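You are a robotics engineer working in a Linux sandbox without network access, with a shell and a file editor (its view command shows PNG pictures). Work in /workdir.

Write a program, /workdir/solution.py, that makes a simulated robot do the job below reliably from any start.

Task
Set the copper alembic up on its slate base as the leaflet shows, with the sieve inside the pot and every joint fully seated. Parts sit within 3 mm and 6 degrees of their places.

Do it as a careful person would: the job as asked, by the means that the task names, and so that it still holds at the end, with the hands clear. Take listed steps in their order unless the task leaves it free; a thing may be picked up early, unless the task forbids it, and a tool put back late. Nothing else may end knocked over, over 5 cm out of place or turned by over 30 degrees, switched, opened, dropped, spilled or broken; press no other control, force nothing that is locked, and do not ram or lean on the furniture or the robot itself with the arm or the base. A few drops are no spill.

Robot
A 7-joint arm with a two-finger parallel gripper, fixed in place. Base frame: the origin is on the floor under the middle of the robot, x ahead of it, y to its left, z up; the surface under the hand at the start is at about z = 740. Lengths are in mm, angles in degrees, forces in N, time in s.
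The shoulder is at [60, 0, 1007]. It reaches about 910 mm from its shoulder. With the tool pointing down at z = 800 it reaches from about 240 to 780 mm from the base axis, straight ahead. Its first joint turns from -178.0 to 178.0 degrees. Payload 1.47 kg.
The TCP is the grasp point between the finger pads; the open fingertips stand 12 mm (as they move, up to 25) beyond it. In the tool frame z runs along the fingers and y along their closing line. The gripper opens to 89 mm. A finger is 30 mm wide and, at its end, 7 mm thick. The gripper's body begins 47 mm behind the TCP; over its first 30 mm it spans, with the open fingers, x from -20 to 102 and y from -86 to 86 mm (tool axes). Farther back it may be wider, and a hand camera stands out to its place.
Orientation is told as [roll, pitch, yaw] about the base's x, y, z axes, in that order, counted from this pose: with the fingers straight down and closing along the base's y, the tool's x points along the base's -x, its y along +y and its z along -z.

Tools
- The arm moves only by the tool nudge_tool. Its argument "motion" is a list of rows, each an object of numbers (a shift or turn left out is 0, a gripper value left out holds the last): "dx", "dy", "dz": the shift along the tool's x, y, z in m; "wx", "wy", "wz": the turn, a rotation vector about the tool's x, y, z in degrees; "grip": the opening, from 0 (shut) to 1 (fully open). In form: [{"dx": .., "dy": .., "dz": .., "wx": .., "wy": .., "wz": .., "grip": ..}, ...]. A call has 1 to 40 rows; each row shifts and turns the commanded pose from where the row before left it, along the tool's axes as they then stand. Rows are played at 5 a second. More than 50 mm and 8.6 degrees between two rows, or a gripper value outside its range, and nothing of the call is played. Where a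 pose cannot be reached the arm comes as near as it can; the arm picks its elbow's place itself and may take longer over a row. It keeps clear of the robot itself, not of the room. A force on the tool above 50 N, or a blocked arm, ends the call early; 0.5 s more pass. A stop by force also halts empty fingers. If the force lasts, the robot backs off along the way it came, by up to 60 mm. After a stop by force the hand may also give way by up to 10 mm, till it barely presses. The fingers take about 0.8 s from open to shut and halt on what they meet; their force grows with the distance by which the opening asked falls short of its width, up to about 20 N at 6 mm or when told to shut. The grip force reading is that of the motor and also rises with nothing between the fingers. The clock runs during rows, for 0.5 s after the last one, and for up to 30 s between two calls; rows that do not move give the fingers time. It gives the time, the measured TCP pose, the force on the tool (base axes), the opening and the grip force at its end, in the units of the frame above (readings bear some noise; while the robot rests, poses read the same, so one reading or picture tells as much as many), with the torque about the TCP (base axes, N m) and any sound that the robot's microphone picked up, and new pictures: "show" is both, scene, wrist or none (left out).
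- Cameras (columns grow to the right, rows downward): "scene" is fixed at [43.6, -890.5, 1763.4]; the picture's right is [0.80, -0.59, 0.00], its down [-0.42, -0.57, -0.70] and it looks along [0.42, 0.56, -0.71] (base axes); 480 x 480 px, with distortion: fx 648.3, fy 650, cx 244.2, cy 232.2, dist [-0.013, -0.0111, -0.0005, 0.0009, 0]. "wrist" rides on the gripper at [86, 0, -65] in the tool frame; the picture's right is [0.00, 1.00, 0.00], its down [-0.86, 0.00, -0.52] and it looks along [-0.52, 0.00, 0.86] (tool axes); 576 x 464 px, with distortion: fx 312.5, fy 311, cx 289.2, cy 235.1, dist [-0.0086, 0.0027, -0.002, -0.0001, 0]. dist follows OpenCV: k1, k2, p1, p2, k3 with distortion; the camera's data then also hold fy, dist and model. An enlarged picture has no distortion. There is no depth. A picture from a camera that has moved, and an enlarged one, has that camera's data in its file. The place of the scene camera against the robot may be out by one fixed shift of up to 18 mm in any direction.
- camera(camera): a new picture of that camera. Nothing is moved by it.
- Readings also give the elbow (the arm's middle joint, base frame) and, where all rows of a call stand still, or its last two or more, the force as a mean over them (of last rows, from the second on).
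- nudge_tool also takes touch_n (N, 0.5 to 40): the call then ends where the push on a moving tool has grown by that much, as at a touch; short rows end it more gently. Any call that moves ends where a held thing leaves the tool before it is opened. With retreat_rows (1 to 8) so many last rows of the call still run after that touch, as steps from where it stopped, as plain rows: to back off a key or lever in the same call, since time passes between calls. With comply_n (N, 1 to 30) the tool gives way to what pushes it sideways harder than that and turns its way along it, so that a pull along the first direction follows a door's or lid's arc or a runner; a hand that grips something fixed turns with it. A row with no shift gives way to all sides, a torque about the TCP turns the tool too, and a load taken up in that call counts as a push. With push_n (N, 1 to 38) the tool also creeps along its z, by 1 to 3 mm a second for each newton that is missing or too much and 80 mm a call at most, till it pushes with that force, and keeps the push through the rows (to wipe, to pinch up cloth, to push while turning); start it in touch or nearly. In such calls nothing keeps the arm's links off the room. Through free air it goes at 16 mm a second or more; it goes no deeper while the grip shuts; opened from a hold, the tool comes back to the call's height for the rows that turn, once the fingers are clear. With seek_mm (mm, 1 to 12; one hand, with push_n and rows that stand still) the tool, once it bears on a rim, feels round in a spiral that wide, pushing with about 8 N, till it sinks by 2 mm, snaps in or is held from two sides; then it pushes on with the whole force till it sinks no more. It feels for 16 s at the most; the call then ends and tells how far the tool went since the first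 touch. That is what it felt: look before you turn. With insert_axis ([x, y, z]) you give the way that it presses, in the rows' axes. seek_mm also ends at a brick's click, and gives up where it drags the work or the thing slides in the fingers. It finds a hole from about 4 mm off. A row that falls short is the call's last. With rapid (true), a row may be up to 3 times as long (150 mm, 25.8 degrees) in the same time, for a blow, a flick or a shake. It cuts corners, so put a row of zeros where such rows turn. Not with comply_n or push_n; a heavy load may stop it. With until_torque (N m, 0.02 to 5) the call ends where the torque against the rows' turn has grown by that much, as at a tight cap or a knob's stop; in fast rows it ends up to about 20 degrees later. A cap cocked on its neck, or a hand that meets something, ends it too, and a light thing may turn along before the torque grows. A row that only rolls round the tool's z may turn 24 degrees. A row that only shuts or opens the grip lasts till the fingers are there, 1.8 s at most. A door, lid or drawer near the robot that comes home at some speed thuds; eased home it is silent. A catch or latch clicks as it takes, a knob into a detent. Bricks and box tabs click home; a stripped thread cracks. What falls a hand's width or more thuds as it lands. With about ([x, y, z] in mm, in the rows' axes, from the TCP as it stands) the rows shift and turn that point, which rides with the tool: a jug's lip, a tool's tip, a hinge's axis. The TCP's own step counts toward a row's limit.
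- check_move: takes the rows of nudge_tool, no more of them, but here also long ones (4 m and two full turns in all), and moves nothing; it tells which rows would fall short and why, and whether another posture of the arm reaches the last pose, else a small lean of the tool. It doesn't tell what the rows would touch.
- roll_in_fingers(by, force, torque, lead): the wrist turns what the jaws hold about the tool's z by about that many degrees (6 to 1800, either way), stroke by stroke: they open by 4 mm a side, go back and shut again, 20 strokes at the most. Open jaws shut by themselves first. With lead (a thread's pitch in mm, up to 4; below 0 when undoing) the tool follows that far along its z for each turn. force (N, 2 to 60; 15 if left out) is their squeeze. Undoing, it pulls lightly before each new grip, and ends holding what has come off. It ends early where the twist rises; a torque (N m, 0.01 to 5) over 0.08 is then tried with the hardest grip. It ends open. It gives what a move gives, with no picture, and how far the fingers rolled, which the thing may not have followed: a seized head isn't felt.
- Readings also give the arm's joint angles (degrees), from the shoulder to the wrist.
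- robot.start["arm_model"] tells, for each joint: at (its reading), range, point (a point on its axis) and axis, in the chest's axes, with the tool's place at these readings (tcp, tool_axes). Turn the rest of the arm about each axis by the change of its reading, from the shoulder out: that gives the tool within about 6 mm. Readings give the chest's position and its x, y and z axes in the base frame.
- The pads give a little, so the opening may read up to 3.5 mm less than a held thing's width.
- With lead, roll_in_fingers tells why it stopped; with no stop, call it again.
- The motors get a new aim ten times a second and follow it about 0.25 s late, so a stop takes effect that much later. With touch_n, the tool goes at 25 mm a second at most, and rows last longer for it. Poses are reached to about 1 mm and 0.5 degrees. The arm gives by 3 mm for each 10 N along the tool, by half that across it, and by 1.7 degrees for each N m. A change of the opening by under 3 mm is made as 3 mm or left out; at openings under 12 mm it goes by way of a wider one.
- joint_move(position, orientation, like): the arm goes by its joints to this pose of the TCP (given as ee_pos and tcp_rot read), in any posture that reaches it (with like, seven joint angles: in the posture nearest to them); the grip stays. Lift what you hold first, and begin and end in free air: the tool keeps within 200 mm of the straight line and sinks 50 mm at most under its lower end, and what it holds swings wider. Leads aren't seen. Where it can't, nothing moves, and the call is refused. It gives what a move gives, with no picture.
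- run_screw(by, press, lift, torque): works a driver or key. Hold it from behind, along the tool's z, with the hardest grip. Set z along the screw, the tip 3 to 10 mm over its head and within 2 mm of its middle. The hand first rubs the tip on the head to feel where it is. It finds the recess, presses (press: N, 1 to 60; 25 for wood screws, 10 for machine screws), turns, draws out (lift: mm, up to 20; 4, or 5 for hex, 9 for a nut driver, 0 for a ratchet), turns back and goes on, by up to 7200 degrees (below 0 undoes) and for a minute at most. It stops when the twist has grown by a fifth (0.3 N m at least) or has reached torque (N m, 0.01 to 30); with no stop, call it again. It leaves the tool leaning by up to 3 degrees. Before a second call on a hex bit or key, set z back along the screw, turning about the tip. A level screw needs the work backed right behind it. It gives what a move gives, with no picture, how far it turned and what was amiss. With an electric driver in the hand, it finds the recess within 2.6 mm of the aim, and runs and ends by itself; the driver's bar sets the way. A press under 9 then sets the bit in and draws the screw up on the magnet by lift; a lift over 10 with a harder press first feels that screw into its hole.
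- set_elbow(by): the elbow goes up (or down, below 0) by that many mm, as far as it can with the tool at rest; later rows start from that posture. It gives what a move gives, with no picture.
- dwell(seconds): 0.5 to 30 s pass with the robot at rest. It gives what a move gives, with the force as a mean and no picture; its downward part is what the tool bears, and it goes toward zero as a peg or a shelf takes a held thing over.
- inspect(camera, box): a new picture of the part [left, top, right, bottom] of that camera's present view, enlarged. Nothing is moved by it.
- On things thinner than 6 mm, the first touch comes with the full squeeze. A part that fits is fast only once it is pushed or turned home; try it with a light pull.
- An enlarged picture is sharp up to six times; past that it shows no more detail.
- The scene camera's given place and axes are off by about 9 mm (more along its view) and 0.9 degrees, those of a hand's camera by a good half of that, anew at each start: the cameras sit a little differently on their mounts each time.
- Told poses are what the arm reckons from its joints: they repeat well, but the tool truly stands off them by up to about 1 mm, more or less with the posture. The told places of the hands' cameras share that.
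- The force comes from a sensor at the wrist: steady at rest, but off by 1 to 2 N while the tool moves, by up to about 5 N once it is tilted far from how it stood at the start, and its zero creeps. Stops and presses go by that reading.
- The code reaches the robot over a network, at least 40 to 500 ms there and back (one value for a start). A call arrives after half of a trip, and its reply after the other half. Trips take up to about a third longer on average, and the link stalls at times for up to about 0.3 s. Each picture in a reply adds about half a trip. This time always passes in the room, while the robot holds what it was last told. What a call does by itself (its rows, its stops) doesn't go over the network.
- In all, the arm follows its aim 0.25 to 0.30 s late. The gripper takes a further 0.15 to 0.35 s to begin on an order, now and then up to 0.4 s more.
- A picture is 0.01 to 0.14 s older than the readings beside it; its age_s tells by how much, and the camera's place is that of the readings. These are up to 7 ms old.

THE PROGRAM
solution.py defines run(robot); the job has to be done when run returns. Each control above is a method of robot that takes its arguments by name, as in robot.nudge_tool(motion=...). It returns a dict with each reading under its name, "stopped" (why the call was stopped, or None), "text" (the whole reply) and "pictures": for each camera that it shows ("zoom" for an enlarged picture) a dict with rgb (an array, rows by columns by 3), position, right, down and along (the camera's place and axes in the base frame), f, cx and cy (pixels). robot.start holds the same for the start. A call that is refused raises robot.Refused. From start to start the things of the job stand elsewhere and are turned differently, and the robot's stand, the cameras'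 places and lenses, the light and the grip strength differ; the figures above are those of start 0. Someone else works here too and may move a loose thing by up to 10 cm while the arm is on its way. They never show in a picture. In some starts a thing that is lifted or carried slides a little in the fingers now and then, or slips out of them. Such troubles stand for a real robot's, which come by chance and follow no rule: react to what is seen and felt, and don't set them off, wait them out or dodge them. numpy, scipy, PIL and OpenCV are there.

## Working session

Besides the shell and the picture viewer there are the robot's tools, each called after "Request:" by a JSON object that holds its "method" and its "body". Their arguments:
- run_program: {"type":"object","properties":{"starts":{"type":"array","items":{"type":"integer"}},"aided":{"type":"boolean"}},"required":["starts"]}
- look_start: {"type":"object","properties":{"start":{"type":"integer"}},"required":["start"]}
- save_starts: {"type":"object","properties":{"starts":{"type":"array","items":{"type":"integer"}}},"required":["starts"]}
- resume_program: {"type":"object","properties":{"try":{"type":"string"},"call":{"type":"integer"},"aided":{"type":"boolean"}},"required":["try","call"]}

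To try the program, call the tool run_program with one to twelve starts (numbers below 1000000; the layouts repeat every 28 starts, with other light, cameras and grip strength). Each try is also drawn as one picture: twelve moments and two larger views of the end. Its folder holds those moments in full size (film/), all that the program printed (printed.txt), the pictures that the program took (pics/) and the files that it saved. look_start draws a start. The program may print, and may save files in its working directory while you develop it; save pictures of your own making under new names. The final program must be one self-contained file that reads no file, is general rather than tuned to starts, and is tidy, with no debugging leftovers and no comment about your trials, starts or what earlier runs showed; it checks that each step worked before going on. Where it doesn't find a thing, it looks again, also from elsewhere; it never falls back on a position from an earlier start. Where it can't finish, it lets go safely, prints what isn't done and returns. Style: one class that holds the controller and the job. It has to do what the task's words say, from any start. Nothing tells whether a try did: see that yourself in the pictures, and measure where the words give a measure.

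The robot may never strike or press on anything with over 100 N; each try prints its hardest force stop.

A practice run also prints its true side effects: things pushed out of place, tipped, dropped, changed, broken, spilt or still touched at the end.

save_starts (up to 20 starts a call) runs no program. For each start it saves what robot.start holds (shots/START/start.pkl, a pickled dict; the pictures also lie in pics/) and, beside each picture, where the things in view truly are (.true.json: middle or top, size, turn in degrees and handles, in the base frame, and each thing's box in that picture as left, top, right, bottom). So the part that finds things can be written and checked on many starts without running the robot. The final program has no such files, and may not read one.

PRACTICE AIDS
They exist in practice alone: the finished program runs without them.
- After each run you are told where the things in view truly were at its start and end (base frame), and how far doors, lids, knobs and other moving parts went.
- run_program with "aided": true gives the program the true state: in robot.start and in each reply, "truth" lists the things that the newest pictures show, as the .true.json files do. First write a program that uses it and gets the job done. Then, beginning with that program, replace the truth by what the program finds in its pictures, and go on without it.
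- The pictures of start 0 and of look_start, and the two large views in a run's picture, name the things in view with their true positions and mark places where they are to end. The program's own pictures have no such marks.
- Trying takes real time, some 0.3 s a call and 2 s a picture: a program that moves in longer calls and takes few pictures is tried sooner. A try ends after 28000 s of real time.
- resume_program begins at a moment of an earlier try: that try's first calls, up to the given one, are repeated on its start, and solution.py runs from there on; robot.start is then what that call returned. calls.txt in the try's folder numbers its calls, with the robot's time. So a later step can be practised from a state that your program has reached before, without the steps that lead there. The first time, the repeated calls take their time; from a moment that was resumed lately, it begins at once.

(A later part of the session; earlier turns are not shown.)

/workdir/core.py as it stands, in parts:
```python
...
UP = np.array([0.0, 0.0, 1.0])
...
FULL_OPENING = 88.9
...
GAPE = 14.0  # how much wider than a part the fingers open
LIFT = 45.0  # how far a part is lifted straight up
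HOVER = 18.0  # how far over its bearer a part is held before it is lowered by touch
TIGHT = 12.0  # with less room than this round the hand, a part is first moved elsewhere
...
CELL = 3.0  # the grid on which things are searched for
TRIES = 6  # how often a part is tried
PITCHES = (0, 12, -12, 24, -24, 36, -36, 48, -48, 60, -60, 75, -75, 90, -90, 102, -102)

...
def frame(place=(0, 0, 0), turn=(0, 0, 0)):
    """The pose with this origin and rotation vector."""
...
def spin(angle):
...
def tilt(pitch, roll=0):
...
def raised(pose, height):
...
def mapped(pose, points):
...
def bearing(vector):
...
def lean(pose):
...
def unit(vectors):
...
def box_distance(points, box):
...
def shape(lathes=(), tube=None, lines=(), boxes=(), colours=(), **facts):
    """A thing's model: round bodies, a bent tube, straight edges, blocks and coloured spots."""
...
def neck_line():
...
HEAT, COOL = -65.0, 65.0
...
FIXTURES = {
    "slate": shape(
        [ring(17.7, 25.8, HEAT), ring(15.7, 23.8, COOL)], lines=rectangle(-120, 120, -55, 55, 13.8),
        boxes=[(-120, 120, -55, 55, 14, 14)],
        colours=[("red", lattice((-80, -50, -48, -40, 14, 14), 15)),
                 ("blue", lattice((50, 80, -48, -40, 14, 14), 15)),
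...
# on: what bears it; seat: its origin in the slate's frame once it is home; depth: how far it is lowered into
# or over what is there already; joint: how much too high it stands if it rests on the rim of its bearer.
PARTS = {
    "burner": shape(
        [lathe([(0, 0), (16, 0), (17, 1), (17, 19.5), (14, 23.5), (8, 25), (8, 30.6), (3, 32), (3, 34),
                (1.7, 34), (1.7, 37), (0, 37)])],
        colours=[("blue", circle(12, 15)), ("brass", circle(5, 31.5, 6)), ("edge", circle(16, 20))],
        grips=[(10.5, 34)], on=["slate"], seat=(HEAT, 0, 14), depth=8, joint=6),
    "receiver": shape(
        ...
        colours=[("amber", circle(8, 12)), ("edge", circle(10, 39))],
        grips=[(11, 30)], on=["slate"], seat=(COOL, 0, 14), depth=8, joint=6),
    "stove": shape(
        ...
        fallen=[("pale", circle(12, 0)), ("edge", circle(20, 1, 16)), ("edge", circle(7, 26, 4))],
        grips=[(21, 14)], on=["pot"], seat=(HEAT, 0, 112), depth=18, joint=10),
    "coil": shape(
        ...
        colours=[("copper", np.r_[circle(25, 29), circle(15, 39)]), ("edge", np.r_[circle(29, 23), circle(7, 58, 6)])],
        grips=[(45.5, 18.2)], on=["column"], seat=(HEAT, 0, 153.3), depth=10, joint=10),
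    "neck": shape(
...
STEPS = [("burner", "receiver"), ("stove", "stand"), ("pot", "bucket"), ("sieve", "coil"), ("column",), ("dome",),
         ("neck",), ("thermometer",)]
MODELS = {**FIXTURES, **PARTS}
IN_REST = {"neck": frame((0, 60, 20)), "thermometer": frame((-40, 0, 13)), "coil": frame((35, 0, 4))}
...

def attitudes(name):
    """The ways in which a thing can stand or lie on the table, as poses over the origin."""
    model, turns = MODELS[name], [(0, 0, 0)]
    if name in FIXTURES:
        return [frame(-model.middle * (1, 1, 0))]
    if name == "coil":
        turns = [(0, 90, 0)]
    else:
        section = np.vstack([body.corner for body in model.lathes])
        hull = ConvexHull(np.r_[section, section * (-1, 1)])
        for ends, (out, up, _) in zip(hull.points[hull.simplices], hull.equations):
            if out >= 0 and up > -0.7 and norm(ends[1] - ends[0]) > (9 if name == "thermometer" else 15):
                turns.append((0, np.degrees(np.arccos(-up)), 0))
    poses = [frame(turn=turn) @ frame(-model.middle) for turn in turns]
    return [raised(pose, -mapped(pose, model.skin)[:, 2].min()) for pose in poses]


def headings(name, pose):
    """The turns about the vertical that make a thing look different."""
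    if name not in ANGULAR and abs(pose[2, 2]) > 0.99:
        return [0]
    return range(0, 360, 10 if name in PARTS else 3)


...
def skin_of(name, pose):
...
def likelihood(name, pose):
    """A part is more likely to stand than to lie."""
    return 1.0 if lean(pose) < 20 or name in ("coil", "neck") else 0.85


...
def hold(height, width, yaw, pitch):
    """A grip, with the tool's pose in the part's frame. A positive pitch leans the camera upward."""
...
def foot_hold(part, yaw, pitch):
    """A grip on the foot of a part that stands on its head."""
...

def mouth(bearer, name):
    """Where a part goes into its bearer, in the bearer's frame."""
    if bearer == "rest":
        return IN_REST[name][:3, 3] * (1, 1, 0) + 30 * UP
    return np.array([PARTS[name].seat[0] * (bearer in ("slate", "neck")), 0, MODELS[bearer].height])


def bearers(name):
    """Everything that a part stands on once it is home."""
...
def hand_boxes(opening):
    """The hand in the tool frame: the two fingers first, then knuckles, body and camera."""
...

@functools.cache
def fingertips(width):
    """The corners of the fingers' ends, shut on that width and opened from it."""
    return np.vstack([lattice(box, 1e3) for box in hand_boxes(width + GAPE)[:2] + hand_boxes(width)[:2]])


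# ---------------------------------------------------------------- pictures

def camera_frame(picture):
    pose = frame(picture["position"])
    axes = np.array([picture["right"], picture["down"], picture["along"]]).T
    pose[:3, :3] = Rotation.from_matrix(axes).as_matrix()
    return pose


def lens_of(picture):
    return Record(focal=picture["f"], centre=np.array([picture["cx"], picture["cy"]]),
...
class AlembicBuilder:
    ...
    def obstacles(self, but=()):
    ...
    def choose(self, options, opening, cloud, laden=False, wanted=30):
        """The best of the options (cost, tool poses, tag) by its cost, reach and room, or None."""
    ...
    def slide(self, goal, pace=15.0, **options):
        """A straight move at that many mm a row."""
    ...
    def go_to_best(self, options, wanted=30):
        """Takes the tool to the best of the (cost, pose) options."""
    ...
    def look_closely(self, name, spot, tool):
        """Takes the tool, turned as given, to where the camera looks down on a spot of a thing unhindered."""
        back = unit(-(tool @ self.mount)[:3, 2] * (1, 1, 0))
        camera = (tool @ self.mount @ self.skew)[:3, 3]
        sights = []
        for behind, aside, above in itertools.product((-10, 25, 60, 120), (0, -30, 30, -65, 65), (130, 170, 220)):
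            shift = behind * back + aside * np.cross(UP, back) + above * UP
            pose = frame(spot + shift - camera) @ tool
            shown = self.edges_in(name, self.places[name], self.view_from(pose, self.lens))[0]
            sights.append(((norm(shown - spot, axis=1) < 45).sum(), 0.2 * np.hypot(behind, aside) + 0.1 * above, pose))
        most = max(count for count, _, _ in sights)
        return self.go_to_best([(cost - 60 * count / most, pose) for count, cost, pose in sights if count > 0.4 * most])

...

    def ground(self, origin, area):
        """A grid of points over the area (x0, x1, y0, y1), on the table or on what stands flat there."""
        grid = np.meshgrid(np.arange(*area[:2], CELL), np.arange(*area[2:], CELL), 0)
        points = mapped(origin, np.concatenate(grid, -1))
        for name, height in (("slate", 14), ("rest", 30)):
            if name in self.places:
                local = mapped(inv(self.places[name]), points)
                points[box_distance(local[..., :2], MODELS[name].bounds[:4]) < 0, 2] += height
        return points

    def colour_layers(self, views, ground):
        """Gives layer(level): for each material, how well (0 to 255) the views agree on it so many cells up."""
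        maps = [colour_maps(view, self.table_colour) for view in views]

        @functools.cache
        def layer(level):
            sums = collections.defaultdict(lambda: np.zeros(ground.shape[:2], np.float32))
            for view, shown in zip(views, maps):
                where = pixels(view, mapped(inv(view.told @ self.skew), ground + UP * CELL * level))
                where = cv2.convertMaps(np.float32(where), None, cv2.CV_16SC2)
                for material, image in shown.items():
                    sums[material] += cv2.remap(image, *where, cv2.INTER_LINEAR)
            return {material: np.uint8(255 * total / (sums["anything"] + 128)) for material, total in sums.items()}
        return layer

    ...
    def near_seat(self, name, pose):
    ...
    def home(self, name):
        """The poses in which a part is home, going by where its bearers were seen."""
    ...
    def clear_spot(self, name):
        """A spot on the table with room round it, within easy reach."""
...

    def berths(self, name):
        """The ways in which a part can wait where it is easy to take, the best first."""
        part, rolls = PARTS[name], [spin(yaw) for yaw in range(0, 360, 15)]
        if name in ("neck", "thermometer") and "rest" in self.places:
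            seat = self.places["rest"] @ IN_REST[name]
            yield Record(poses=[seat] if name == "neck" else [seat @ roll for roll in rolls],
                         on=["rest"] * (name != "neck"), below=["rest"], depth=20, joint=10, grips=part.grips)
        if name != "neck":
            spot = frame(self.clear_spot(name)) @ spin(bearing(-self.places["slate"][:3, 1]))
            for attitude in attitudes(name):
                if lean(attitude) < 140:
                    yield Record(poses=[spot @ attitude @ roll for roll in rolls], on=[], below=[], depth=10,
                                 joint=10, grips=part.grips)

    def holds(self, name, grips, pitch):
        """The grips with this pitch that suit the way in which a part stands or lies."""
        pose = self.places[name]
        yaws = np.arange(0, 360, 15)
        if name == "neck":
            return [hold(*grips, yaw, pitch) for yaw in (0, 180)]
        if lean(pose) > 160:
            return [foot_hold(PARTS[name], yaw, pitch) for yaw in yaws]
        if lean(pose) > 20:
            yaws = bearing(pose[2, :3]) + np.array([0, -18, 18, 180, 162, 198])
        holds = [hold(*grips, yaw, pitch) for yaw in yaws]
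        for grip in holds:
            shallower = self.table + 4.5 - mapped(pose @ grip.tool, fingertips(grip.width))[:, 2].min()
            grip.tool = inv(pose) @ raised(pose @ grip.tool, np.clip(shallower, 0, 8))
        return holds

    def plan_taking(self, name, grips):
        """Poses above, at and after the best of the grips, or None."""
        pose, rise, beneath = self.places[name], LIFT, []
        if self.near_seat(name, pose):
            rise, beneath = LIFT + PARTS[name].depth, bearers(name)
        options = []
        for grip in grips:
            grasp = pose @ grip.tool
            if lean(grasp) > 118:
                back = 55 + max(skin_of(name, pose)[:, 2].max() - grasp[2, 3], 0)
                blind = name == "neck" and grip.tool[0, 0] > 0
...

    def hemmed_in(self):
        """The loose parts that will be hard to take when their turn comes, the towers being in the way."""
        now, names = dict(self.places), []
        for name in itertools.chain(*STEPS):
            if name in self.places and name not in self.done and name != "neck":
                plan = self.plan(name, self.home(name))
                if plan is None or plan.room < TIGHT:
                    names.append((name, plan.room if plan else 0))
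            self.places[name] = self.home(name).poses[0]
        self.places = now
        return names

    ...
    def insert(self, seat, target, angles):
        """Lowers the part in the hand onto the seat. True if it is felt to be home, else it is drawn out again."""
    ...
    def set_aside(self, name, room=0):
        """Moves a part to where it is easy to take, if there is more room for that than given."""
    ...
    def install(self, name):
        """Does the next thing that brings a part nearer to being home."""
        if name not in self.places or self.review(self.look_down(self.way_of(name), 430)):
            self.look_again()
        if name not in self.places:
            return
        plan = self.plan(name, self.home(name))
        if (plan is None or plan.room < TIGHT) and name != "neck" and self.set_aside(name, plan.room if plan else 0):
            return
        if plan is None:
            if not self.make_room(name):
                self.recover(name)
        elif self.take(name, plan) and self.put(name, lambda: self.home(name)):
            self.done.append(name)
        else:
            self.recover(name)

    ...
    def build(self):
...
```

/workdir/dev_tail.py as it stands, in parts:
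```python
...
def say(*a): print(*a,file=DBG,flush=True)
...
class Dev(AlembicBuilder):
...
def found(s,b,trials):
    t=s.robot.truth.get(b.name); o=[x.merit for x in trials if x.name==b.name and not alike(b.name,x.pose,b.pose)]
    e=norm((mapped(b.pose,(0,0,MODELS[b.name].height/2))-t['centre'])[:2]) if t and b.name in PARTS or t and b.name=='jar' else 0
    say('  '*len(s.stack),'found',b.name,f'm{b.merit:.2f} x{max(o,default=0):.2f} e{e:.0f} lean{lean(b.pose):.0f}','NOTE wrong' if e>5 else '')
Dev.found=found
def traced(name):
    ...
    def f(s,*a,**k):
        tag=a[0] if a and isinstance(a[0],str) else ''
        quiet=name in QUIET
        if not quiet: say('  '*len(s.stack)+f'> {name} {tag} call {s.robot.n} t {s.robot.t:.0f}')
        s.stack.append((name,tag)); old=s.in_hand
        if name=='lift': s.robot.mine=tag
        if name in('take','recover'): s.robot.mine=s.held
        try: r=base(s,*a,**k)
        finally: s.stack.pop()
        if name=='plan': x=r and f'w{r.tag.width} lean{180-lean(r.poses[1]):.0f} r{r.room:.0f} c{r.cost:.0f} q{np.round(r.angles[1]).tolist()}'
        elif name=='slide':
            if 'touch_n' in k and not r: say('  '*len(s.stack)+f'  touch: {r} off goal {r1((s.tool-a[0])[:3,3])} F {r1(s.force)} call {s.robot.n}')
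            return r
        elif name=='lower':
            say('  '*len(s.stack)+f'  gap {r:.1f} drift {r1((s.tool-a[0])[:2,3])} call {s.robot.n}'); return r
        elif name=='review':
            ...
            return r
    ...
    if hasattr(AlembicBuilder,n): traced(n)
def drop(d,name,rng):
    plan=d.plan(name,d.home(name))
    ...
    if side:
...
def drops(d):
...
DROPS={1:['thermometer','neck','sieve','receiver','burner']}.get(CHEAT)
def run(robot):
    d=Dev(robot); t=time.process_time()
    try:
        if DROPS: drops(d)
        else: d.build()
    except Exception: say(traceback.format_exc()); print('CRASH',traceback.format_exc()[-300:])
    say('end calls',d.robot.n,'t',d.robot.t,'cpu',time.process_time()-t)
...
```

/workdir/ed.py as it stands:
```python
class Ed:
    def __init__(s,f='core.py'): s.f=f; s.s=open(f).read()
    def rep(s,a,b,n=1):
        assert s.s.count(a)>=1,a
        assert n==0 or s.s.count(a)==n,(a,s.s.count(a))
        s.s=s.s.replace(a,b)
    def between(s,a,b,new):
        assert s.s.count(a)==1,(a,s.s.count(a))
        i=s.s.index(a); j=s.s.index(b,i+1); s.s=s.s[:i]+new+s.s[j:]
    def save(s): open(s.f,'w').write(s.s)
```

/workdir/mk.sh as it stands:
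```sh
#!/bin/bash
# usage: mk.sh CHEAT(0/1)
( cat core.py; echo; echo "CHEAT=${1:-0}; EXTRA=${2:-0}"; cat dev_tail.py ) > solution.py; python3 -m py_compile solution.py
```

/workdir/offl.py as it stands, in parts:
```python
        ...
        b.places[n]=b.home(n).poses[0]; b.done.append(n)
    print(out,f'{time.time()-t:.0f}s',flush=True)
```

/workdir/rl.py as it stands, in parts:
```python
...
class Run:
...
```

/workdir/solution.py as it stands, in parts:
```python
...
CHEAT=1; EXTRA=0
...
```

View /workdir/tmp/m.png

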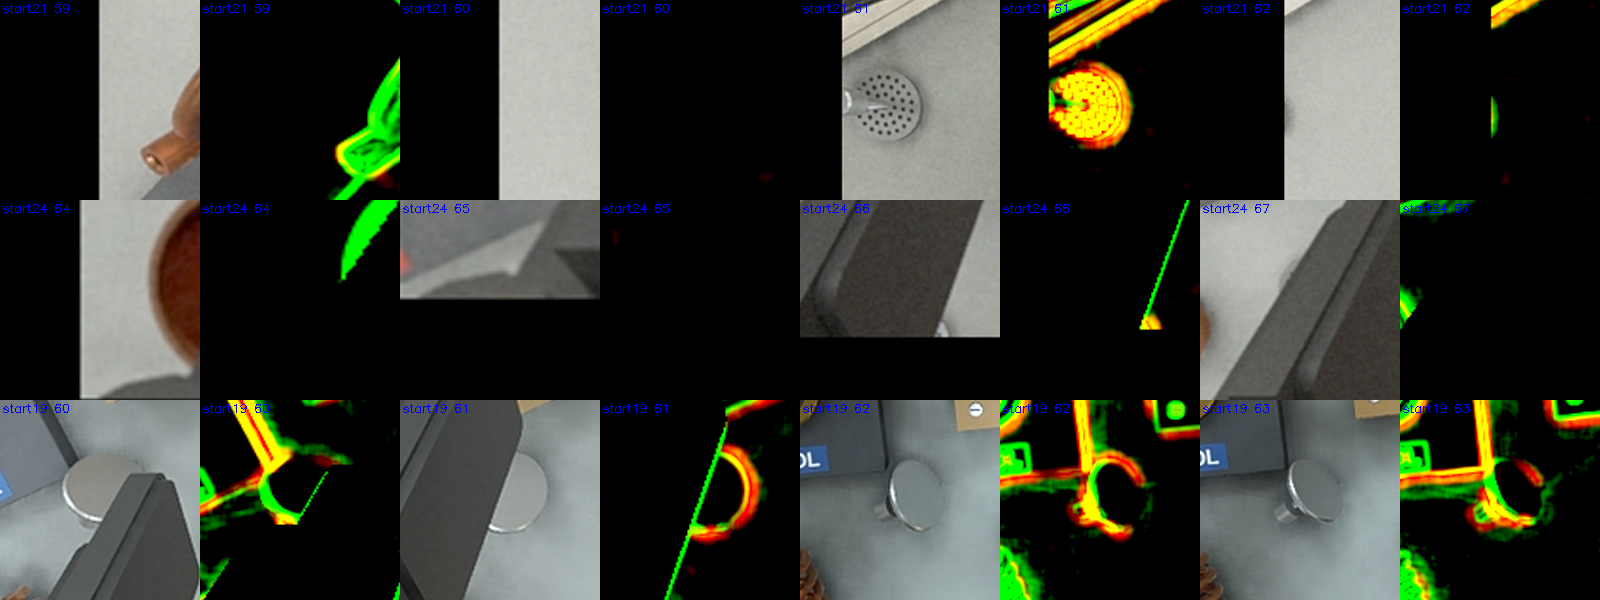

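```bash
cd /workdir && python3 - <<'EOF'
from ed import Ed
e=Ed()
e.rep('''PITCHES = (0, 12, -12, 24, -24, 36, -36, 48, -48, 60, -60, 75, -75, 90, -90, 102, -102)''','''PITCHES = (0, 12, -12, 24, -24, 36, -36, 48, -48, 60, -60, 75, -75, 90, -90, 102, -102, 115, -115)''')
e.between('def attitudes(name):','def headings(','''def set_on_table(name, slant):
    """The pose of a part that leans by so much and touches the table at the origin."""
    pose = tilt(slant) @ frame(-PARTS[name].middle)
    return raised(pose, -skin_of(name, pose)[:, 2].min())


def attitudes(name):
    """The ways in which a thing can stand or lie on the table, as poses over the origin."""
    model = MODELS[name]
    if name in FIXTURES:
        return [frame(-model.middle * (1, 1, 0))]
    if name == "coil":
        return [set_on_table(name, 90)]
    section = np.vstack([body.corner for body in model.lathes])
    hull, slants = ConvexHull(np.r_[section, section * (-1, 1)]), [0]
    for ends, (out, up, _) in zip(hull.points[hull.simplices], hull.equations):
        if out >= 0 and up > -0.7 and norm(ends[1] - ends[0]) > (9 if name == "thermometer" else 15):
            slants.append(np.degrees(np.arccos(-up)))
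    return [set_on_table(name, slant) for slant in slants]


''')
e.rep('''lean(pose) < 20 or name in ("coil", "neck") else''','''lean(pose) < 20 or name == "coil" else''')
e.rep('''def mouth(bearer, name):''','''@functools.cache
def tube_holds(slant):
    """Tool poses all along and round the neck's tube that slant by so much and keep off its other parts."""
    line, skin, tools = neck_line(), PARTS["neck"].skin, []
    for point, along in zip(line[14::8], np.gradient(line, axis=0)[14::8]):
        others = skin[norm(skin - point, axis=1) > 14]
        for way, yaw in itertools.product((along, -along), range(0, 360, 15)):
            grip = hold(abs(slant) / 3 - 15, 10, yaw, np.copysign(90 + abs(slant), slant))
            tool = frame(point, (0, np.degrees(np.arctan2(way[0], way[2])), 0)) @ grip.tool
            local = mapped(inv(tool), others)
            if lean(tool) > 85 and min(box_distance(local, box).min() for box in hand_boxes(10 + GAPE)) > 2.5:
                tools.append(tool)
    return tools


def mouth(bearer, name):''')
e.between('    def ground(self, origin, area):','    def colour_layers(','''    def floor(self, points):
        """The height of the table under the points, or of what stands flat on it there."""
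        heights = np.full(points.shape[:-1], self.table)
        for name, height in (("slate", 14), ("rest", 30)):
            if name in self.places:
                local = mapped(inv(self.places[name]), points)
                heights[box_distance(local[..., :2], MODELS[name].bounds[:4]) < 0] += height
        return heights

    def ground(self, origin, area):
        """A grid of points on the floor of the area (x0, x1, y0, y1)."""
        grid = np.meshgrid(np.arange(*area[:2], CELL), np.arange(*area[2:], CELL), 0)
        points = mapped(origin, np.concatenate(grid, -1))
        points[..., 2] = self.floor(points)
        return points

''')
e.between('    def berths(self, name):','    def hemmed_in(','''    def berths(self, name):
        """The ways in which a part can wait where it is easy to take, the best first."""
        part, rolls = PARTS[name], [spin(yaw) for yaw in range(0, 360, 15)]
        if name in ("neck", "thermometer") and "rest" in self.places:
            seat = self.places["rest"] @ IN_REST[name]
            if name == "neck":
                yield Record(poses=[seat], on=[], below=[], depth=20, joint=30, grips=part.grips)
            else:
                yield Record(poses=[seat @ roll for roll in rolls], on=["rest"], below=["rest"], depth=20, joint=10,
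                             grips=part.grips)
        if name != "neck":
            spot = frame(self.clear_spot(name)) @ spin(bearing(-self.places["slate"][:3, 1]))
            ways = [pose for pose in attitudes(name) if lean(pose) < 140]
            if hasattr(part, "tip"):
                ways.insert(1, set_on_table(name, part.tip))
            for pose in ways:
                turns = [spin(yaw) for yaw in range(0, 360, 90 if lean(pose) > 1 and name != "coil" else 360)]
                yield Record(poses=[spot @ turn @ pose @ roll for turn in turns for roll in rolls], on=[], below=[],
                             depth=10, joint=10, grips=part.grips)

    def holds(self, name, grips, pitch):
        """The grips with this pitch that suit the way in which a part stands or lies."""
        pose = self.places[name]
        yaws = np.arange(0, 360, 15)
        if name == "neck" and lean(pose) < 10:
            return [hold(*grips, yaw, pitch) for yaw in (0, 180)]
        if name == "neck":
            holds = [Record(tool=tool, width=grips[1]) for tool in (tube_holds(pitch) if abs(pitch) < 50 else [])]
        elif lean(pose) > 160:
            return [foot_hold(PARTS[name], yaw, pitch) for yaw in yaws]
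        else:
            if lean(pose) > 20:
                yaws = bearing(pose[2, :3]) + np.array([0, -18, 18, 180, 162, 198])
            holds = [hold(*grips, yaw, pitch) for yaw in yaws]
        for grip in holds:
            shallower = np.clip(0.5 - self.finger_room(pose @ grip.tool, grip.width), 0, min(8, grip.width / 2))
            grip.tool = inv(pose) @ raised(pose @ grip.tool, shallower)
        return holds

    def finger_room(self, tool, width):
        """How much lower the fingertips may go before they are too near the floor."""
        tips = mapped(tool, fingertips(width))
        return (tips[:, 2] - self.floor(tips)).min() - min(4, width / 5)

    def plan_taking(self, name, grips, target):
        """Poses above, at and after the best of the grips, or None."""
        pose, rise, beneath = self.places[name], LIFT, []
        if self.near_seat(name, pose):
            rise, beneath = LIFT + PARTS[name].depth, bearers(name)
        options = []
        for grip in grips:
            grasp = pose @ grip.tool
            if lean(grasp) > 118 and self.finger_room(grasp, grip.width) > 0:
                back = 55 + max(skin_of(name, pose)[:, 2].max() - grasp[2, 3], 0)
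                poses = [grasp @ frame((0, 0, -back)), grasp, raised(grasp, rise)]
                cost = 0.3 * (180 - lean(grasp)) + 30 * abs(grasp[2, 1])
                if name == "neck":
                    poses.append(target.poses[0] @ grip.tool)
                    cost += 25 * (grip.tool[0, 0] > 0) + 0.2 * abs(grip.tool[0, 3]) + 20 * (1 - abs(grip.tool[1, 1]))
                options.append((cost, poses, grip))
        return options and self.choose(options, grips[0].width + GAPE, self.obstacles(but=[name, *beneath]))

    def plan_setting(self, name, target, in_hand, width):
        """Poses above, at and after the target, or None."""
        goals = [seat @ inv(in_hand) for seat in target.poses]
        upmost = max(map(lean, goals))
        options = [(0.3 * (upmost - lean(goal)), [raised(goal, target.depth + HOVER), goal, raised(goal, 60)], index)
                   for index, goal in enumerate(goals) if self.finger_room(goal, width) > 0]
        return self.choose(options, width + GAPE, self.obstacles(but=[name, *target.below]))

    def plan(self, name, target):
        """The way to take a part that also lets it be set on the target, or None."""
        slant = lean(self.places[name]) * (name != "neck")
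        slant = 180 - slant if slant > 160 else slant
        best = None
        for pitch in sorted(PITCHES, key=lambda pitch: abs(abs(pitch) - slant)):
            for grips in target.grips:
                extra = 10 * (pitch > 70)
                if best and best.cost < extra + 0.3 * abs(abs(pitch) - slant):
                    continue
                taking = self.plan_taking(name, self.holds(name, grips, pitch), target)
                setting = taking and self.plan_setting(name, target, inv(taking.tag.tool), taking.tag.width)
                if setting:
                    taking.cost += extra + setting.cost
                    best = taking if best is None or taking.cost < best.cost else best
        return best

''')
e.rep('''        grips=[(10.5, 34)], on=["slate"], seat=(HEAT, 0, 14), depth=8, joint=6),''','''        grips=[(10.5, 34)], on=["slate"], seat=(HEAT, 0, 14), depth=8, joint=6, tip=30),''')
e.rep('''        grips=[(11, 30)], on=["slate"], seat=(COOL, 0, 14), depth=8, joint=6),''','''        grips=[(11, 30)], on=["slate"], seat=(COOL, 0, 14), depth=8, joint=6, tip=24),''')
e.rep('''depth=18, joint=10),''','''depth=18, joint=10, tip=42),''')
e.rep('''seat=(HEAT, 0, 153.3), depth=10, joint=10),''','''seat=(HEAT, 0, 153.3), depth=10, joint=10, tip=21),''')
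e.rep('''joint: how much too high it stands if it rests on the rim of its bearer.
''','''joint: how much too high it stands if it rests on the rim of its bearer;
# tip: how far it may lean on its foot and still right itself; fallen: its coloured spots when it lies.
''')
e.rep('''        if (plan is None or plan.room < TIGHT) and name != "neck" and self.set_aside(''','''        if (plan is None or plan.room < TIGHT) and self.set_aside(''')
e.rep('''        most = max(count for count, _, _ in sights)
''','''        most = max(count for count, _, _ in sights) + 1
''')
e.save()
EOF
cat > t31.py <<'EOF'
"""offline planning for fallen parts, with the towers as they'd be"""
import sys,time
from rl import *
rng=np.random.default_rng(0)
ORDER=list(itertools.chain(*STEPS))
def show(p): return 'None' if not p else f'lean{180-lean(p.poses[1]):.0f} set{180-lean(p.tag.tool):.0f} at{np.round(p.tag.tool[:3,3]).tolist()} r{p.room:.0f} c{p.cost:.0f}'
for d in sys.argv[2:]:
    r=Run('runs/'+d); b=r.b; b.held=None
    first=[l for l in r.L if l['stack'] and l['stack'][0][0] in('install','take')][0]['places']
    for n in sys.argv[1].split(','):
        sl=first['slate']; rest=first['rest']
        if n=='neck':
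            base=rest@IN_REST['neck']
            cases={'astride28':rest@frame((-78.7,53.5,51))@tilt(-27,10)@frame((0,0,-42.5)),'astride48':rest@frame((-69,54.5,56))@tilt(-25,42)@frame((0,0,-42.5))}
            for k in range(3):
                p=frame(turn=(90*rng.choice([1,-1]),0,0))@frame(-PARTS[n].middle); cases[f'flat{k}']=sl@frame((rng.uniform(150,260),rng.uniform(-120,-90) if k%2 else rng.uniform(150,170),7.5))@spin(rng.uniform(0,360))@p
            cases['onrest']=rest@frame((20,25,37.5))@spin(rng.uniform(-20,20))@p
        else:
            cases={f'{lean(a):.0f}':frame(first[n][:3,3]*(1,1,0)+UP*b.table)@spin(rng.uniform(0,360))@a for a in attitudes(n)[1:]}
        for k,p in cases.items():
            b.places=dict(first); b.done=[]
            for m in ORDER[:ORDER.index(n)]: b.places[m]=b.home(m).poses[0]; b.done.append(m)
            b.places[n]=p; t=time.time(); out=show(b.plan(n,b.home(n)))
            if out=='None' or n=='neck':
                for target in b.berths(n):
                    q=b.plan(n,target)
                    if q: out+=f' | berth {lean(target.poses[0]):.0f} '+show(q); break
            print(d[4:],n,k,out,f'{time.time()-t:.0f}s',flush=True)
EOF
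(OMP_NUM_THREADS=1 python3 t31.py neck 016_start{19,24,6} > tmp/a.txt 2>&1 &  OMP_NUM_THREADS=1 python3 t31.py sieve,thermometer,dome,burner,receiver 016_start{19,24,6} > tmp/b.txt 2>&1; wait); cat tmp/a.txt tmp/b.txt
```

```text
start19 neck astride28 lean18 set47 at[-7.0, 5.0, 95.0] r20 c24 | berth 0 lean17 set13 at[74.0, 0.0, 46.0] r22 c39 16s
start19 neck astride48 lean15 set35 at[65.0, 10.0, 53.0] r25 c32 | berth 0 lean32 set18 at[66.0, 5.0, 56.0] r21 c57 9s
start19 neck flat0 None 2s
start19 neck flat1 lean12 set87 at[-4.0, -22.0, 74.0] r28 c45 | berth 0 lean36 set81 at[-7.0, -24.0, 76.0] r8 c126 3s
start19 neck flat2 None 2s
start19 neck onrest lean36 set81 at[-7.0, -24.0, 76.0] r8 c82 | berth 0 lean36 set81 at[-7.0, -24.0, 76.0] r8 c125 3s
start24 neck astride28 lean18 set47 at[-7.0, 5.0, 95.0] r20 c24 | berth 0 lean26 set18 at[66.0, -5.0, 56.0] r8 c76 15s
start24 neck astride48 lean32 set18 at[66.0, 5.0, 56.0] r21 c48 | berth 0 lean55 set18 at[66.0, -5.0, 56.0] r26 c64 7s
start24 neck flat0 lean24 set93 at[-12.0, -24.0, 76.0] r31 c39 1s
start24 neck flat1 lean12 set90 at[-27.0, -22.0, 78.0] r26 c56 | berth 0 lean36 set90 at[-23.0, -24.0, 78.0] r6 c151 3s
start24 neck flat2 None 1s
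start24 neck onrest None 1s
start6 neck astride28 lean18 set47 at[-7.0, 5.0, 95.0] r20 c23 | berth 0 lean25 set16 at[73.0, -5.0, 46.0] r15 c75 15s
start6 neck astride48 lean28 set21 at[71.0, 9.0, 45.0] r23 c39 | berth 0 lean55 set18 at[66.0, -5.0, 56.0] r26 c64 8s
start6 neck flat0 None 1s
start6 neck flat1 lean0 set90 at[11.0, -20.0, 70.0] r33 c37 | berth 0 lean36 set71 at[31.0, -24.0, 59.0] r5 c152 2s
start6 neck flat2 lean12 set92 at[-14.0, -22.0, 77.0] r21 c45 1s
start6 neck onrest lean36 set67 at[42.0, -24.0, 52.0] r6 c107 | berth 0 lean36 set71 at[31.0, -24.0, 59.0] r3 c153 3s
start19 sieve 115 None | berth 42 lean0 set115 at[-21.0, 0.0, 24.0] r27 c58 1s
start19 thermometer 56 lean20 set36 at[-5.0, 0.0, 52.0] r23 c12 1s
start19 thermometer 90 lean18 set90 at[-19.0, 5.0, 38.0] r16 c48 1s
start19 thermometer 180 None 20s
start19 dome 180 None | berth 122 lean0 set180 at[0.0, 0.0, 8.0] r42 c9 6s
start19 dome 122 lean20 set102 at[-25.0, 0.0, 51.0] r28 c13 0s
start19 dome 64 lean11 set75 at[-14.0, 0.0, 66.0] r36 c9 1s
start19 burner 90 lean30 set60 at[-16.0, 0.0, 36.0] r36 c27 2s
start19 receiver 180 None | berth 104 lean60 set120 at[0.0, 11.0, -5.0] r40 c26 7s
start19 receiver 90 lean30 set60 at[-18.0, -0.0, 36.0] r9 c75 2s
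start19 receiver 104 None | berth 24 lean29 set75 at[-21.0, 0.0, 30.0] r22 c52 5s
start24 sieve 115 None | berth 42 lean16 set115 at[-25.0, -6.0, 21.0] r23 c72 1s
start24 thermometer 56 lean16 set60 at[-10.0, -3.0, 49.0] r15 c36 2s
start24 thermometer 90 lean30 set115 at[-25.0, -6.0, 27.0] r13 c63 0s
start24 thermometer 180 None 9s
start24 dome 180 None | berth 122 lean12 set168 at[1.0, 0.0, 5.0] r92 c9 4s
start24 dome 122 lean20 set102 at[-25.0, 0.0, 51.0] r35 c15 0s
start24 dome 64 lean4 set60 at[-11.0, 0.0, 71.0] r96 c5 0s
start24 burner 90 lean30 set60 at[-16.0, 0.0, 36.0] r11 c45 2s
start24 receiver 180 None | berth 104 lean60 set120 at[8.0, 8.0, -5.0] r35 c34 6s
start24 receiver 90 None | berth 24 lean15 set75 at[-17.0, -0.0, 32.0] r15 c51 5s
start24 receiver 104 None | berth 24 lean14 set90 at[-18.0, -0.0, 25.0] r5 c101 3s
start6 sieve 115 None | berth 115 lean16 set115 at[-25.0, 6.0, 21.0] r16 c32 1s
start6 thermometer 56 lean25 set75 at[-14.0, -4.0, 45.0] r13 c48 1s
start6 thermometer 90 None 0s
start6 thermometer 180 None 14s
start6 dome 180 None | berth 122 lean12 set168 at[0.0, -0.0, 5.0] r92 c9 4s
start6 dome 122 lean20 set102 at[-25.0, 0.0, 51.0] r35 c13 0s
start6 dome 64 lean4 set60 at[-11.0, -0.0, 71.0] r96 c8 0s
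start6 burner 90 None | berth 30 lean30 set60 at[-16.0, -0.0, 36.0] r8 c59 5s
start6 receiver 180 None | berth 104 lean60 set120 at[-10.0, 3.0, -5.0] r33 c24 9s
start6 receiver 90 None | berth 24 lean30 set60 at[-18.0, 0.0, 36.0] r3 c82 5s
start6 receiver 104 None | berth 90 lean11 set115 at[-20.0, 0.0, 14.0] r33 c13 3s
```

```bash
cd /workdir && python3 - <<'EOF'
from ed import Ed
e=Ed()
e.rep('''                extra = 10 * (pitch > 70)
''','''                extra = 10 * (pitch > 70) + 25 * (abs(pitch) > 110)
''')
e.save()
e=Ed('dev_tail.py')
e.between('def drop(d,name,rng):','def run(robot):','''DROPS={1:{'neck':0,'thermometer':0,'sieve':50},2:{'burner':50,'receiver':50,'dome':45,'neck':0},3:{'neck':0,'thermometer':0}}.get(CHEAT,{})
plain_lift=Dev.lift
def lift(d,name,grip,rise):
    ok=plain_lift(d,name,grip,rise)
    if ok and name in DROPS and lean(d.tool)>150:
        tip=DROPS.pop(name); rng=np.random.default_rng(int(abs(d.tool[0,3])*100))
        side=rng.uniform(5,60); to=unit((d.places['slate'][:3,3]-d.tool[:3,3])*(1,1,0))
        if name=='neck': side=rng.uniform(5,45); to=unit(to+rng.normal(0,0.3,3)*(1,1,0))
        goal=frame(to*side*(not tip)+UP*rng.uniform(10,50))@d.aim
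        if tip:
            opts=[(0,goal@tilt(s*tip)) for s in (1,-1)]
            d.go_to_best(opts)
        else: d.slide(goal)
        if d.held:
            d.robot.nudge_tool(motion=[{'grip':min((d.held_width+8)/FULL_OPENING,1)}]); d.grip(0)
            d.held=None; d.last_seen[name]=d.tool[:3,3]; say('DROP',name,'side',round(side),'z',round(d.tool[2,3]),'view',len(d.log))
        return False
    return ok
Dev.lift=lift
''')
e.rep('''        if DROPS: drops(d)
        else: d.build()
''','''        d.build()
''')
e.rep('''lean{lean(b.pose):.0f}','NOTE wrong' if e>5 else '')''','''lean{lean(b.pose):.0f}/{t and t.get("tilt")}','NOTE wrong' if e>5 else '')''')
e.rep('''x=r and f'w{r.tag.width} lean{180-lean(r.poses[1]):.0f} r''','''x=r and f'w{r.tag.width} lean{180-lean(r.poses[1]):.0f} set{180-lean(r.tag.tool):.0f} r''')
e.save()
EOF
./mk.sh 1
```

```text
(no output)
```

Request:
{"method": "run_program", "body": {"starts": [19,21,22,24,25,12], "aided": true}}

```text
start 19: the program ran to its end; ended at 1804 s after 807 calls; force stops 0; side effects: none; picture: runs/017_start19/film.png
truly, at the start (base frame, mm): spirit burner middle [240.0, 646.0, 758.0], turned -2.0 degrees; glass receiver middle [572.0, 113.0, 760.0], turned 77.0 degrees; black stove middle [180.0, 421.0, 766.0], turned 7.0 degrees; brass stand middle [169.0, 716.0, 773.0], turned -176.0 degrees; copper pot middle [103.0, 521.0, 774.0], turned 128.0 degrees; plant sieve middle [485.0, 231.0, 756.0], turned -65.0 degrees; copper column middle [70.0, 622.0, 763.0], turned 34.0 degrees; onion dome middle [368.0, 587.0, 769.0], turned -25.0 degrees; cooling bucket middle [456.0, 154.0, 776.0], turned 27.0 degrees; cooling coil middle [335.0, 269.0, 763.0], turned 150.0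 degrees; swan neck middle [605.0, 265.0, 803.0], turned -45.0 degrees; dial thermometer middle [533.0, 389.0, 757.0], turned -173.0 degrees; blue capped bottle middle [-38.0, 632.0, 777.0], turned -45.0 degrees; orange capped bottle middle [-83.0, 677.0, 777.0], turned -45.0 degrees; pink capped bottle middle [7.0, 677.0, 777.0], turned -45.0 degrees; white capped bottle middle [-127.0, 721.0, 777.0], turned -45.0 degrees
truly, at the end (base frame, mm): spirit burner middle [342.0, 449.0, 772.0], turned -17.0 degrees; glass receiver middle [435.0, 358.0, 774.0], turned 106.0 degrees; black stove middle [343.0, 449.0, 780.0], turned -8.0 degrees; brass stand middle [435.0, 357.0, 787.0], turned 154.0 degrees; copper pot middle [343.0, 449.0, 833.0], turned 104.0 degrees; plant sieve middle [343.0, 450.0, 868.0], turned 23.0 degrees; copper column middle [70.0, 622.0, 763.0], turned 34.0 degrees; onion dome middle [368.0, 587.0, 769.0], turned -25.0 degrees; cooling bucket middle [435.0, 358.0, 849.0], turned 57.0 degrees; cooling coil middle [335.0, 269.0, 763.0], turned 150.0 degrees; swan neck middle [605.0, 265.0, 803.0], turned -45.0 degrees; dial thermometer middle [533.0, 389.0, 757.0], turned -173.0 degrees; slate alembic base middle [389.0, 403.0, 751.0], turned -45.0 degrees; alembic leaflet middle [627.0, 583.0, 873.0], turned -44.0 degrees; pink capped bottle middle [7.0, 677.0, 777.0], turned -45.0 degrees
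Not set up: coil, column, dome, neck, thermometer

start 21: the program ran to its end; ended at 1881 s after 876 calls; force stops 0; side effects: none; picture: runs/017_start21/film.png
truly, at the start (base frame, mm): spirit burner middle [230.0, 548.0, 758.0], turned -1.0 degrees; glass receiver middle [401.0, 250.0, 760.0], turned -133.0 degrees; black stove middle [297.0, 314.0, 766.0], turned 32.0 degrees; brass stand middle [208.0, 702.0, 773.0], turned -155.0 degrees; copper pot middle [202.0, 457.0, 774.0], turned -45.0 degrees; plant sieve middle [552.0, 455.0, 756.0], turned -72.0 degrees; copper column middle [310.0, 498.0, 763.0], turned -33.0 degrees; onion dome middle [350.0, 616.0, 769.0], turned -40.0 degrees; cooling bucket middle [556.0, 15.0, 776.0], turned 171.0 degrees; cooling coil middle [581.0, 120.0, 763.0], turned 15.0 degrees; swan neck middle [675.0, 195.0, 803.0], turned -45.0 degrees; dial thermometer middle [747.0, 225.0, 757.0], turned -139.0 degrees; slate alembic base middle [460.0, 332.0, 751.0], turned -45.0 degrees
truly, at the end (base frame, mm): spirit burner middle [414.0, 379.0, 772.0], turned -31.0 degrees; black stove middle [414.0, 379.0, 780.0], turned 32.0 degrees; brass stand middle [506.0, 287.0, 787.0], turned 160.0 degrees; cooling bucket middle [506.0, 286.0, 849.0], turned -159.0 degrees; cooling coil middle [506.0, 286.0, 853.0], turned -151.0 degrees; dial thermometer middle [750.0, 185.0, 757.0], turned -164.0 degrees; alembic leaflet middle [701.0, 544.0, 873.0], turned -41.0 degrees; slate alembic base middle [460.0, 332.0, 751.0], turned -45.0 degrees
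Not set up: thermometer

start 22: the program ran to its end; ended at 1861 s after 864 calls; force stops 0; side effects: none; picture: runs/017_start22/film.png
truly, at the start (base frame, mm): spirit burner middle [123.0, 589.0, 758.0], turned 144.0 degrees; glass receiver middle [608.0, 12.0, 760.0], turned 180.0 degrees; black stove middle [253.0, 263.0, 766.0], turned 174.0 degrees; brass stand middle [260.0, 465.0, 773.0], turned -111.0 degrees; copper pot middle [153.0, 381.0, 774.0], turned 20.0 degrees; plant sieve middle [457.0, 396.0, 756.0], turned -42.0 degrees; copper column middle [363.0, 589.0, 763.0], turned 133.0 degrees; onion dome middle [244.0, 637.0, 769.0], turned -76.0 degrees; cooling bucket middle [472.0, 88.0, 776.0], turned -87.0 degrees; cooling coil middle [657.0, 221.0, 763.0], turned -114.0 degrees; swan neck middle [640.0, 159.0, 803.0], turned -45.0 degrees; dial thermometer middle [576.0, 289.0, 757.0], turned -155.0 degrees; slate alembic base middle [424.0, 297.0, 751.0], turned -45.0 degrees
truly, at the end (base frame, mm): spirit burner middle [379.0, 344.0, 772.0], turned 99.0 degrees; glass receiver middle [470.0, 251.0, 774.0], turned -150.0 degrees; black stove middle [378.0, 344.0, 780.0], turned 159.0 degrees; brass stand middle [471.0, 251.0, 787.0], turned -141.0 degrees; copper pot middle [378.0, 344.0, 833.0], turned -9.0 degrees; copper column middle [378.0, 344.0, 880.0], turned 119.0 degrees; onion dome middle [378.0, 345.0, 922.0], turned -106.0 degrees; cooling bucket middle [471.0, 251.0, 849.0], turned -72.0 degrees; cooling coil middle [472.0, 251.0, 853.0], turned -163.0 degrees; swan neck middle [489.0, 331.0, 757.0], turned 172.0 degrees; dial thermometer middle [613.0, 313.0, 757.0], turned 12.0 degrees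; slate alembic base middle [424.0, 297.0, 751.0], turned -45.0 degrees; alembic leaflet middle [687.0, 439.0, 873.0], turned -43.0 degrees
Not set up: neck, thermometer

start 24: the program ran to its end; ended at 1427 s after 717 calls; force stops 0; side effects: none; picture: runs/017_start24/film.png
truly, at the start (base frame, mm): spirit burner middle [259.0, 476.0, 758.0], turned -113.0 degrees; glass receiver middle [654.0, 92.0, 760.0], turned -148.0 degrees; black stove middle [152.0, 531.0, 766.0], turned 79.0 degrees; brass stand middle [426.0, 734.0, 773.0], turned -62.0 degrees; copper pot middle [430.0, 575.0, 774.0], turned 36.0 degrees; plant sieve middle [352.0, 346.0, 756.0], turned 114.0 degrees; copper column middle [300.0, 407.0, 763.0], turned 41.0 degrees; onion dome middle [279.0, 586.0, 769.0], turned -66.0 degrees; cooling bucket middle [467.0, 227.0, 776.0], turned 18.0 degrees; cooling coil middle [579.0, 459.0, 763.0], turned -138.0 degrees; swan neck middle [711.0, 230.0, 803.0], turned -45.0 degrees; dial thermometer middle [598.0, 164.0, 757.0], turned -128.0 degrees; slate alembic base middle [495.0, 368.0, 751.0], turned -45.0 degrees
truly, at the end (base frame, mm): spirit burner middle [449.0, 414.0, 772.0], turned -127.0 degrees; glass receiver middle [541.0, 323.0, 774.0], turned -117.0 degrees; black stove middle [449.0, 413.0, 780.0], turned 50.0 degrees; brass stand middle [540.0, 321.0, 787.0], turned 163.0 degrees; copper pot middle [449.0, 413.0, 833.0], turned 20.0 degrees; copper column middle [449.0, 413.0, 880.0], turned 26.0 degrees; onion dome middle [449.0, 413.0, 922.0], turned -95.0 degrees; cooling bucket middle [540.0, 322.0, 849.0], turned 18.0 degrees; cooling coil middle [540.0, 322.0, 853.0], turned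 -146.0 degrees; swan neck middle [495.0, 368.0, 941.0], turned -45.0 degrees; dial thermometer middle [449.0, 413.0, 982.0], turned -102.0 degrees; slate alembic base middle [495.0, 368.0, 751.0], turned -45.0 degrees; alembic leaflet middle [705.0, 599.0, 873.0], turned -50.0 degrees
The alembic is set up.

start 25: the program ran to its end; ended at 2111 s after 932 calls; force stops 0; side effects: none; picture: runs/017_start25/film.png
truly, at the start (base frame, mm): spirit burner middle [462.0, 502.0, 758.0], turned -90.0 degrees; glass receiver middle [675.0, 107.0, 760.0], turned 13.0 degrees; black stove middle [333.0, 407.0, 766.0], turned -33.0 degrees; brass stand middle [377.0, 612.0, 773.0], turned -81.0 degrees; copper pot middle [276.0, 490.0, 774.0], turned 143.0 degrees; plant sieve middle [614.0, 411.0, 756.0], turned -147.0 degrees; copper column middle [567.0, 471.0, 763.0], turned 78.0 degrees; onion dome middle [393.0, 300.0, 769.0], turned -59.0 degrees; cooling bucket middle [616.0, 47.0, 776.0], turned -171.0 degrees; cooling coil middle [546.0, 184.0, 763.0], turned 37.0 degrees; swan neck middle [746.0, 194.0, 803.0], turned -45.0 degrees; dial thermometer middle [699.0, 352.0, 757.0], turned -164.0 degrees; slate alembic base middle [530.0, 332.0, 751.0], turned -45.0 degrees; alembic leaflet middle [707.0, 598.0, 873.0], turned -38.0 degrees
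truly, at the end (base frame, mm): spirit burner middle [485.0, 378.0, 772.0], turned -105.0 degrees; glass receiver middle [577.0, 287.0, 774.0], turned 29.0 degrees; black stove middle [485.0, 379.0, 780.0], turned -42.0 degrees; brass stand middle [576.0, 287.0, 787.0], turned -125.0 degrees; copper pot middle [485.0, 380.0, 833.0], turned 113.0 degrees; copper column middle [485.0, 380.0, 880.0], turned 78.0 degrees; onion dome middle [485.0, 381.0, 922.0], turned -58.0 degrees; cooling bucket middle [576.0, 287.0, 849.0], turned -142.0 degrees; cooling coil middle [576.0, 288.0, 853.0], turned -165.0 degrees; swan neck middle [531.0, 334.0, 941.0], turned -45.0 degrees; dial thermometer middle [722.0, 328.0, 757.0], turned -55.0 degrees; slate alembic base middle [530.0, 332.0, 751.0], turned -45.0 degrees; alembic leaflet middle [707.0, 598.0, 873.0], turned -38.0 degrees
Not set up: thermometer

start 12: the program ran to its end; ended at 1533 s after 778 calls; force stops 0; side effects: none; picture: runs/017_start12/film.png
truly, at the start (base frame, mm): spirit burner middle [192.0, 668.0, 758.0], turned 142.0 degrees; glass receiver middle [557.0, 415.0, 760.0], turned -175.0 degrees; black stove middle [355.0, 280.0, 766.0], turned -38.0 degrees; brass stand middle [136.0, 602.0, 773.0], turned -105.0 degrees; copper pot middle [92.0, 471.0, 774.0], turned -166.0 degrees; plant sieve middle [216.0, 426.0, 756.0], turned 63.0 degrees; copper column middle [244.0, 346.0, 763.0], turned -59.0 degrees; onion dome middle [276.0, 614.0, 769.0], turned 44.0 degrees; cooling bucket middle [531.0, 80.0, 776.0], turned 87.0 degrees; cooling coil middle [397.0, 210.0, 763.0], turned 118.0 degrees; swan neck middle [605.0, 265.0, 803.0], turned -45.0 degrees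; dial thermometer middle [486.0, 498.0, 757.0], turned 78.0 degrees; slate alembic base middle [389.0, 403.0, 751.0], turned -45.0 degrees; blue capped bottle middle [-38.0, 632.0, 777.0], turned -45.0 degrees; pink capped bottle middle [7.0, 677.0, 777.0], turned -45.0 degrees
truly, at the end (base frame, mm): spirit burner middle [343.0, 449.0, 772.0], turned 111.0 degrees; glass receiver middle [435.0, 357.0, 774.0], turned -175.0 degrees; black stove middle [343.0, 449.0, 780.0], turned -22.0 degrees; brass stand middle [435.0, 357.0, 787.0], turned -147.0 degrees; copper pot middle [343.0, 449.0, 833.0], turned 164.0 degrees; copper column middle [344.0, 449.0, 880.0], turned -59.0 degrees; onion dome middle [345.0, 449.0, 922.0], turned 30.0 degrees; cooling bucket middle [436.0, 357.0, 849.0], turned 112.0 degrees; cooling coil middle [436.0, 357.0, 853.0], turned -154.0 degrees; swan neck middle [391.0, 403.0, 941.0], turned -45.0 degrees; dial thermometer middle [345.0, 449.0, 982.0], turned 79.0 degrees; slate alembic base middle [389.0, 403.0, 751.0], turned -45.0 degrees; alembic leaflet middle [558.0, 670.0, 873.0], turned -35.0 degrees
The alembic is set up.
```

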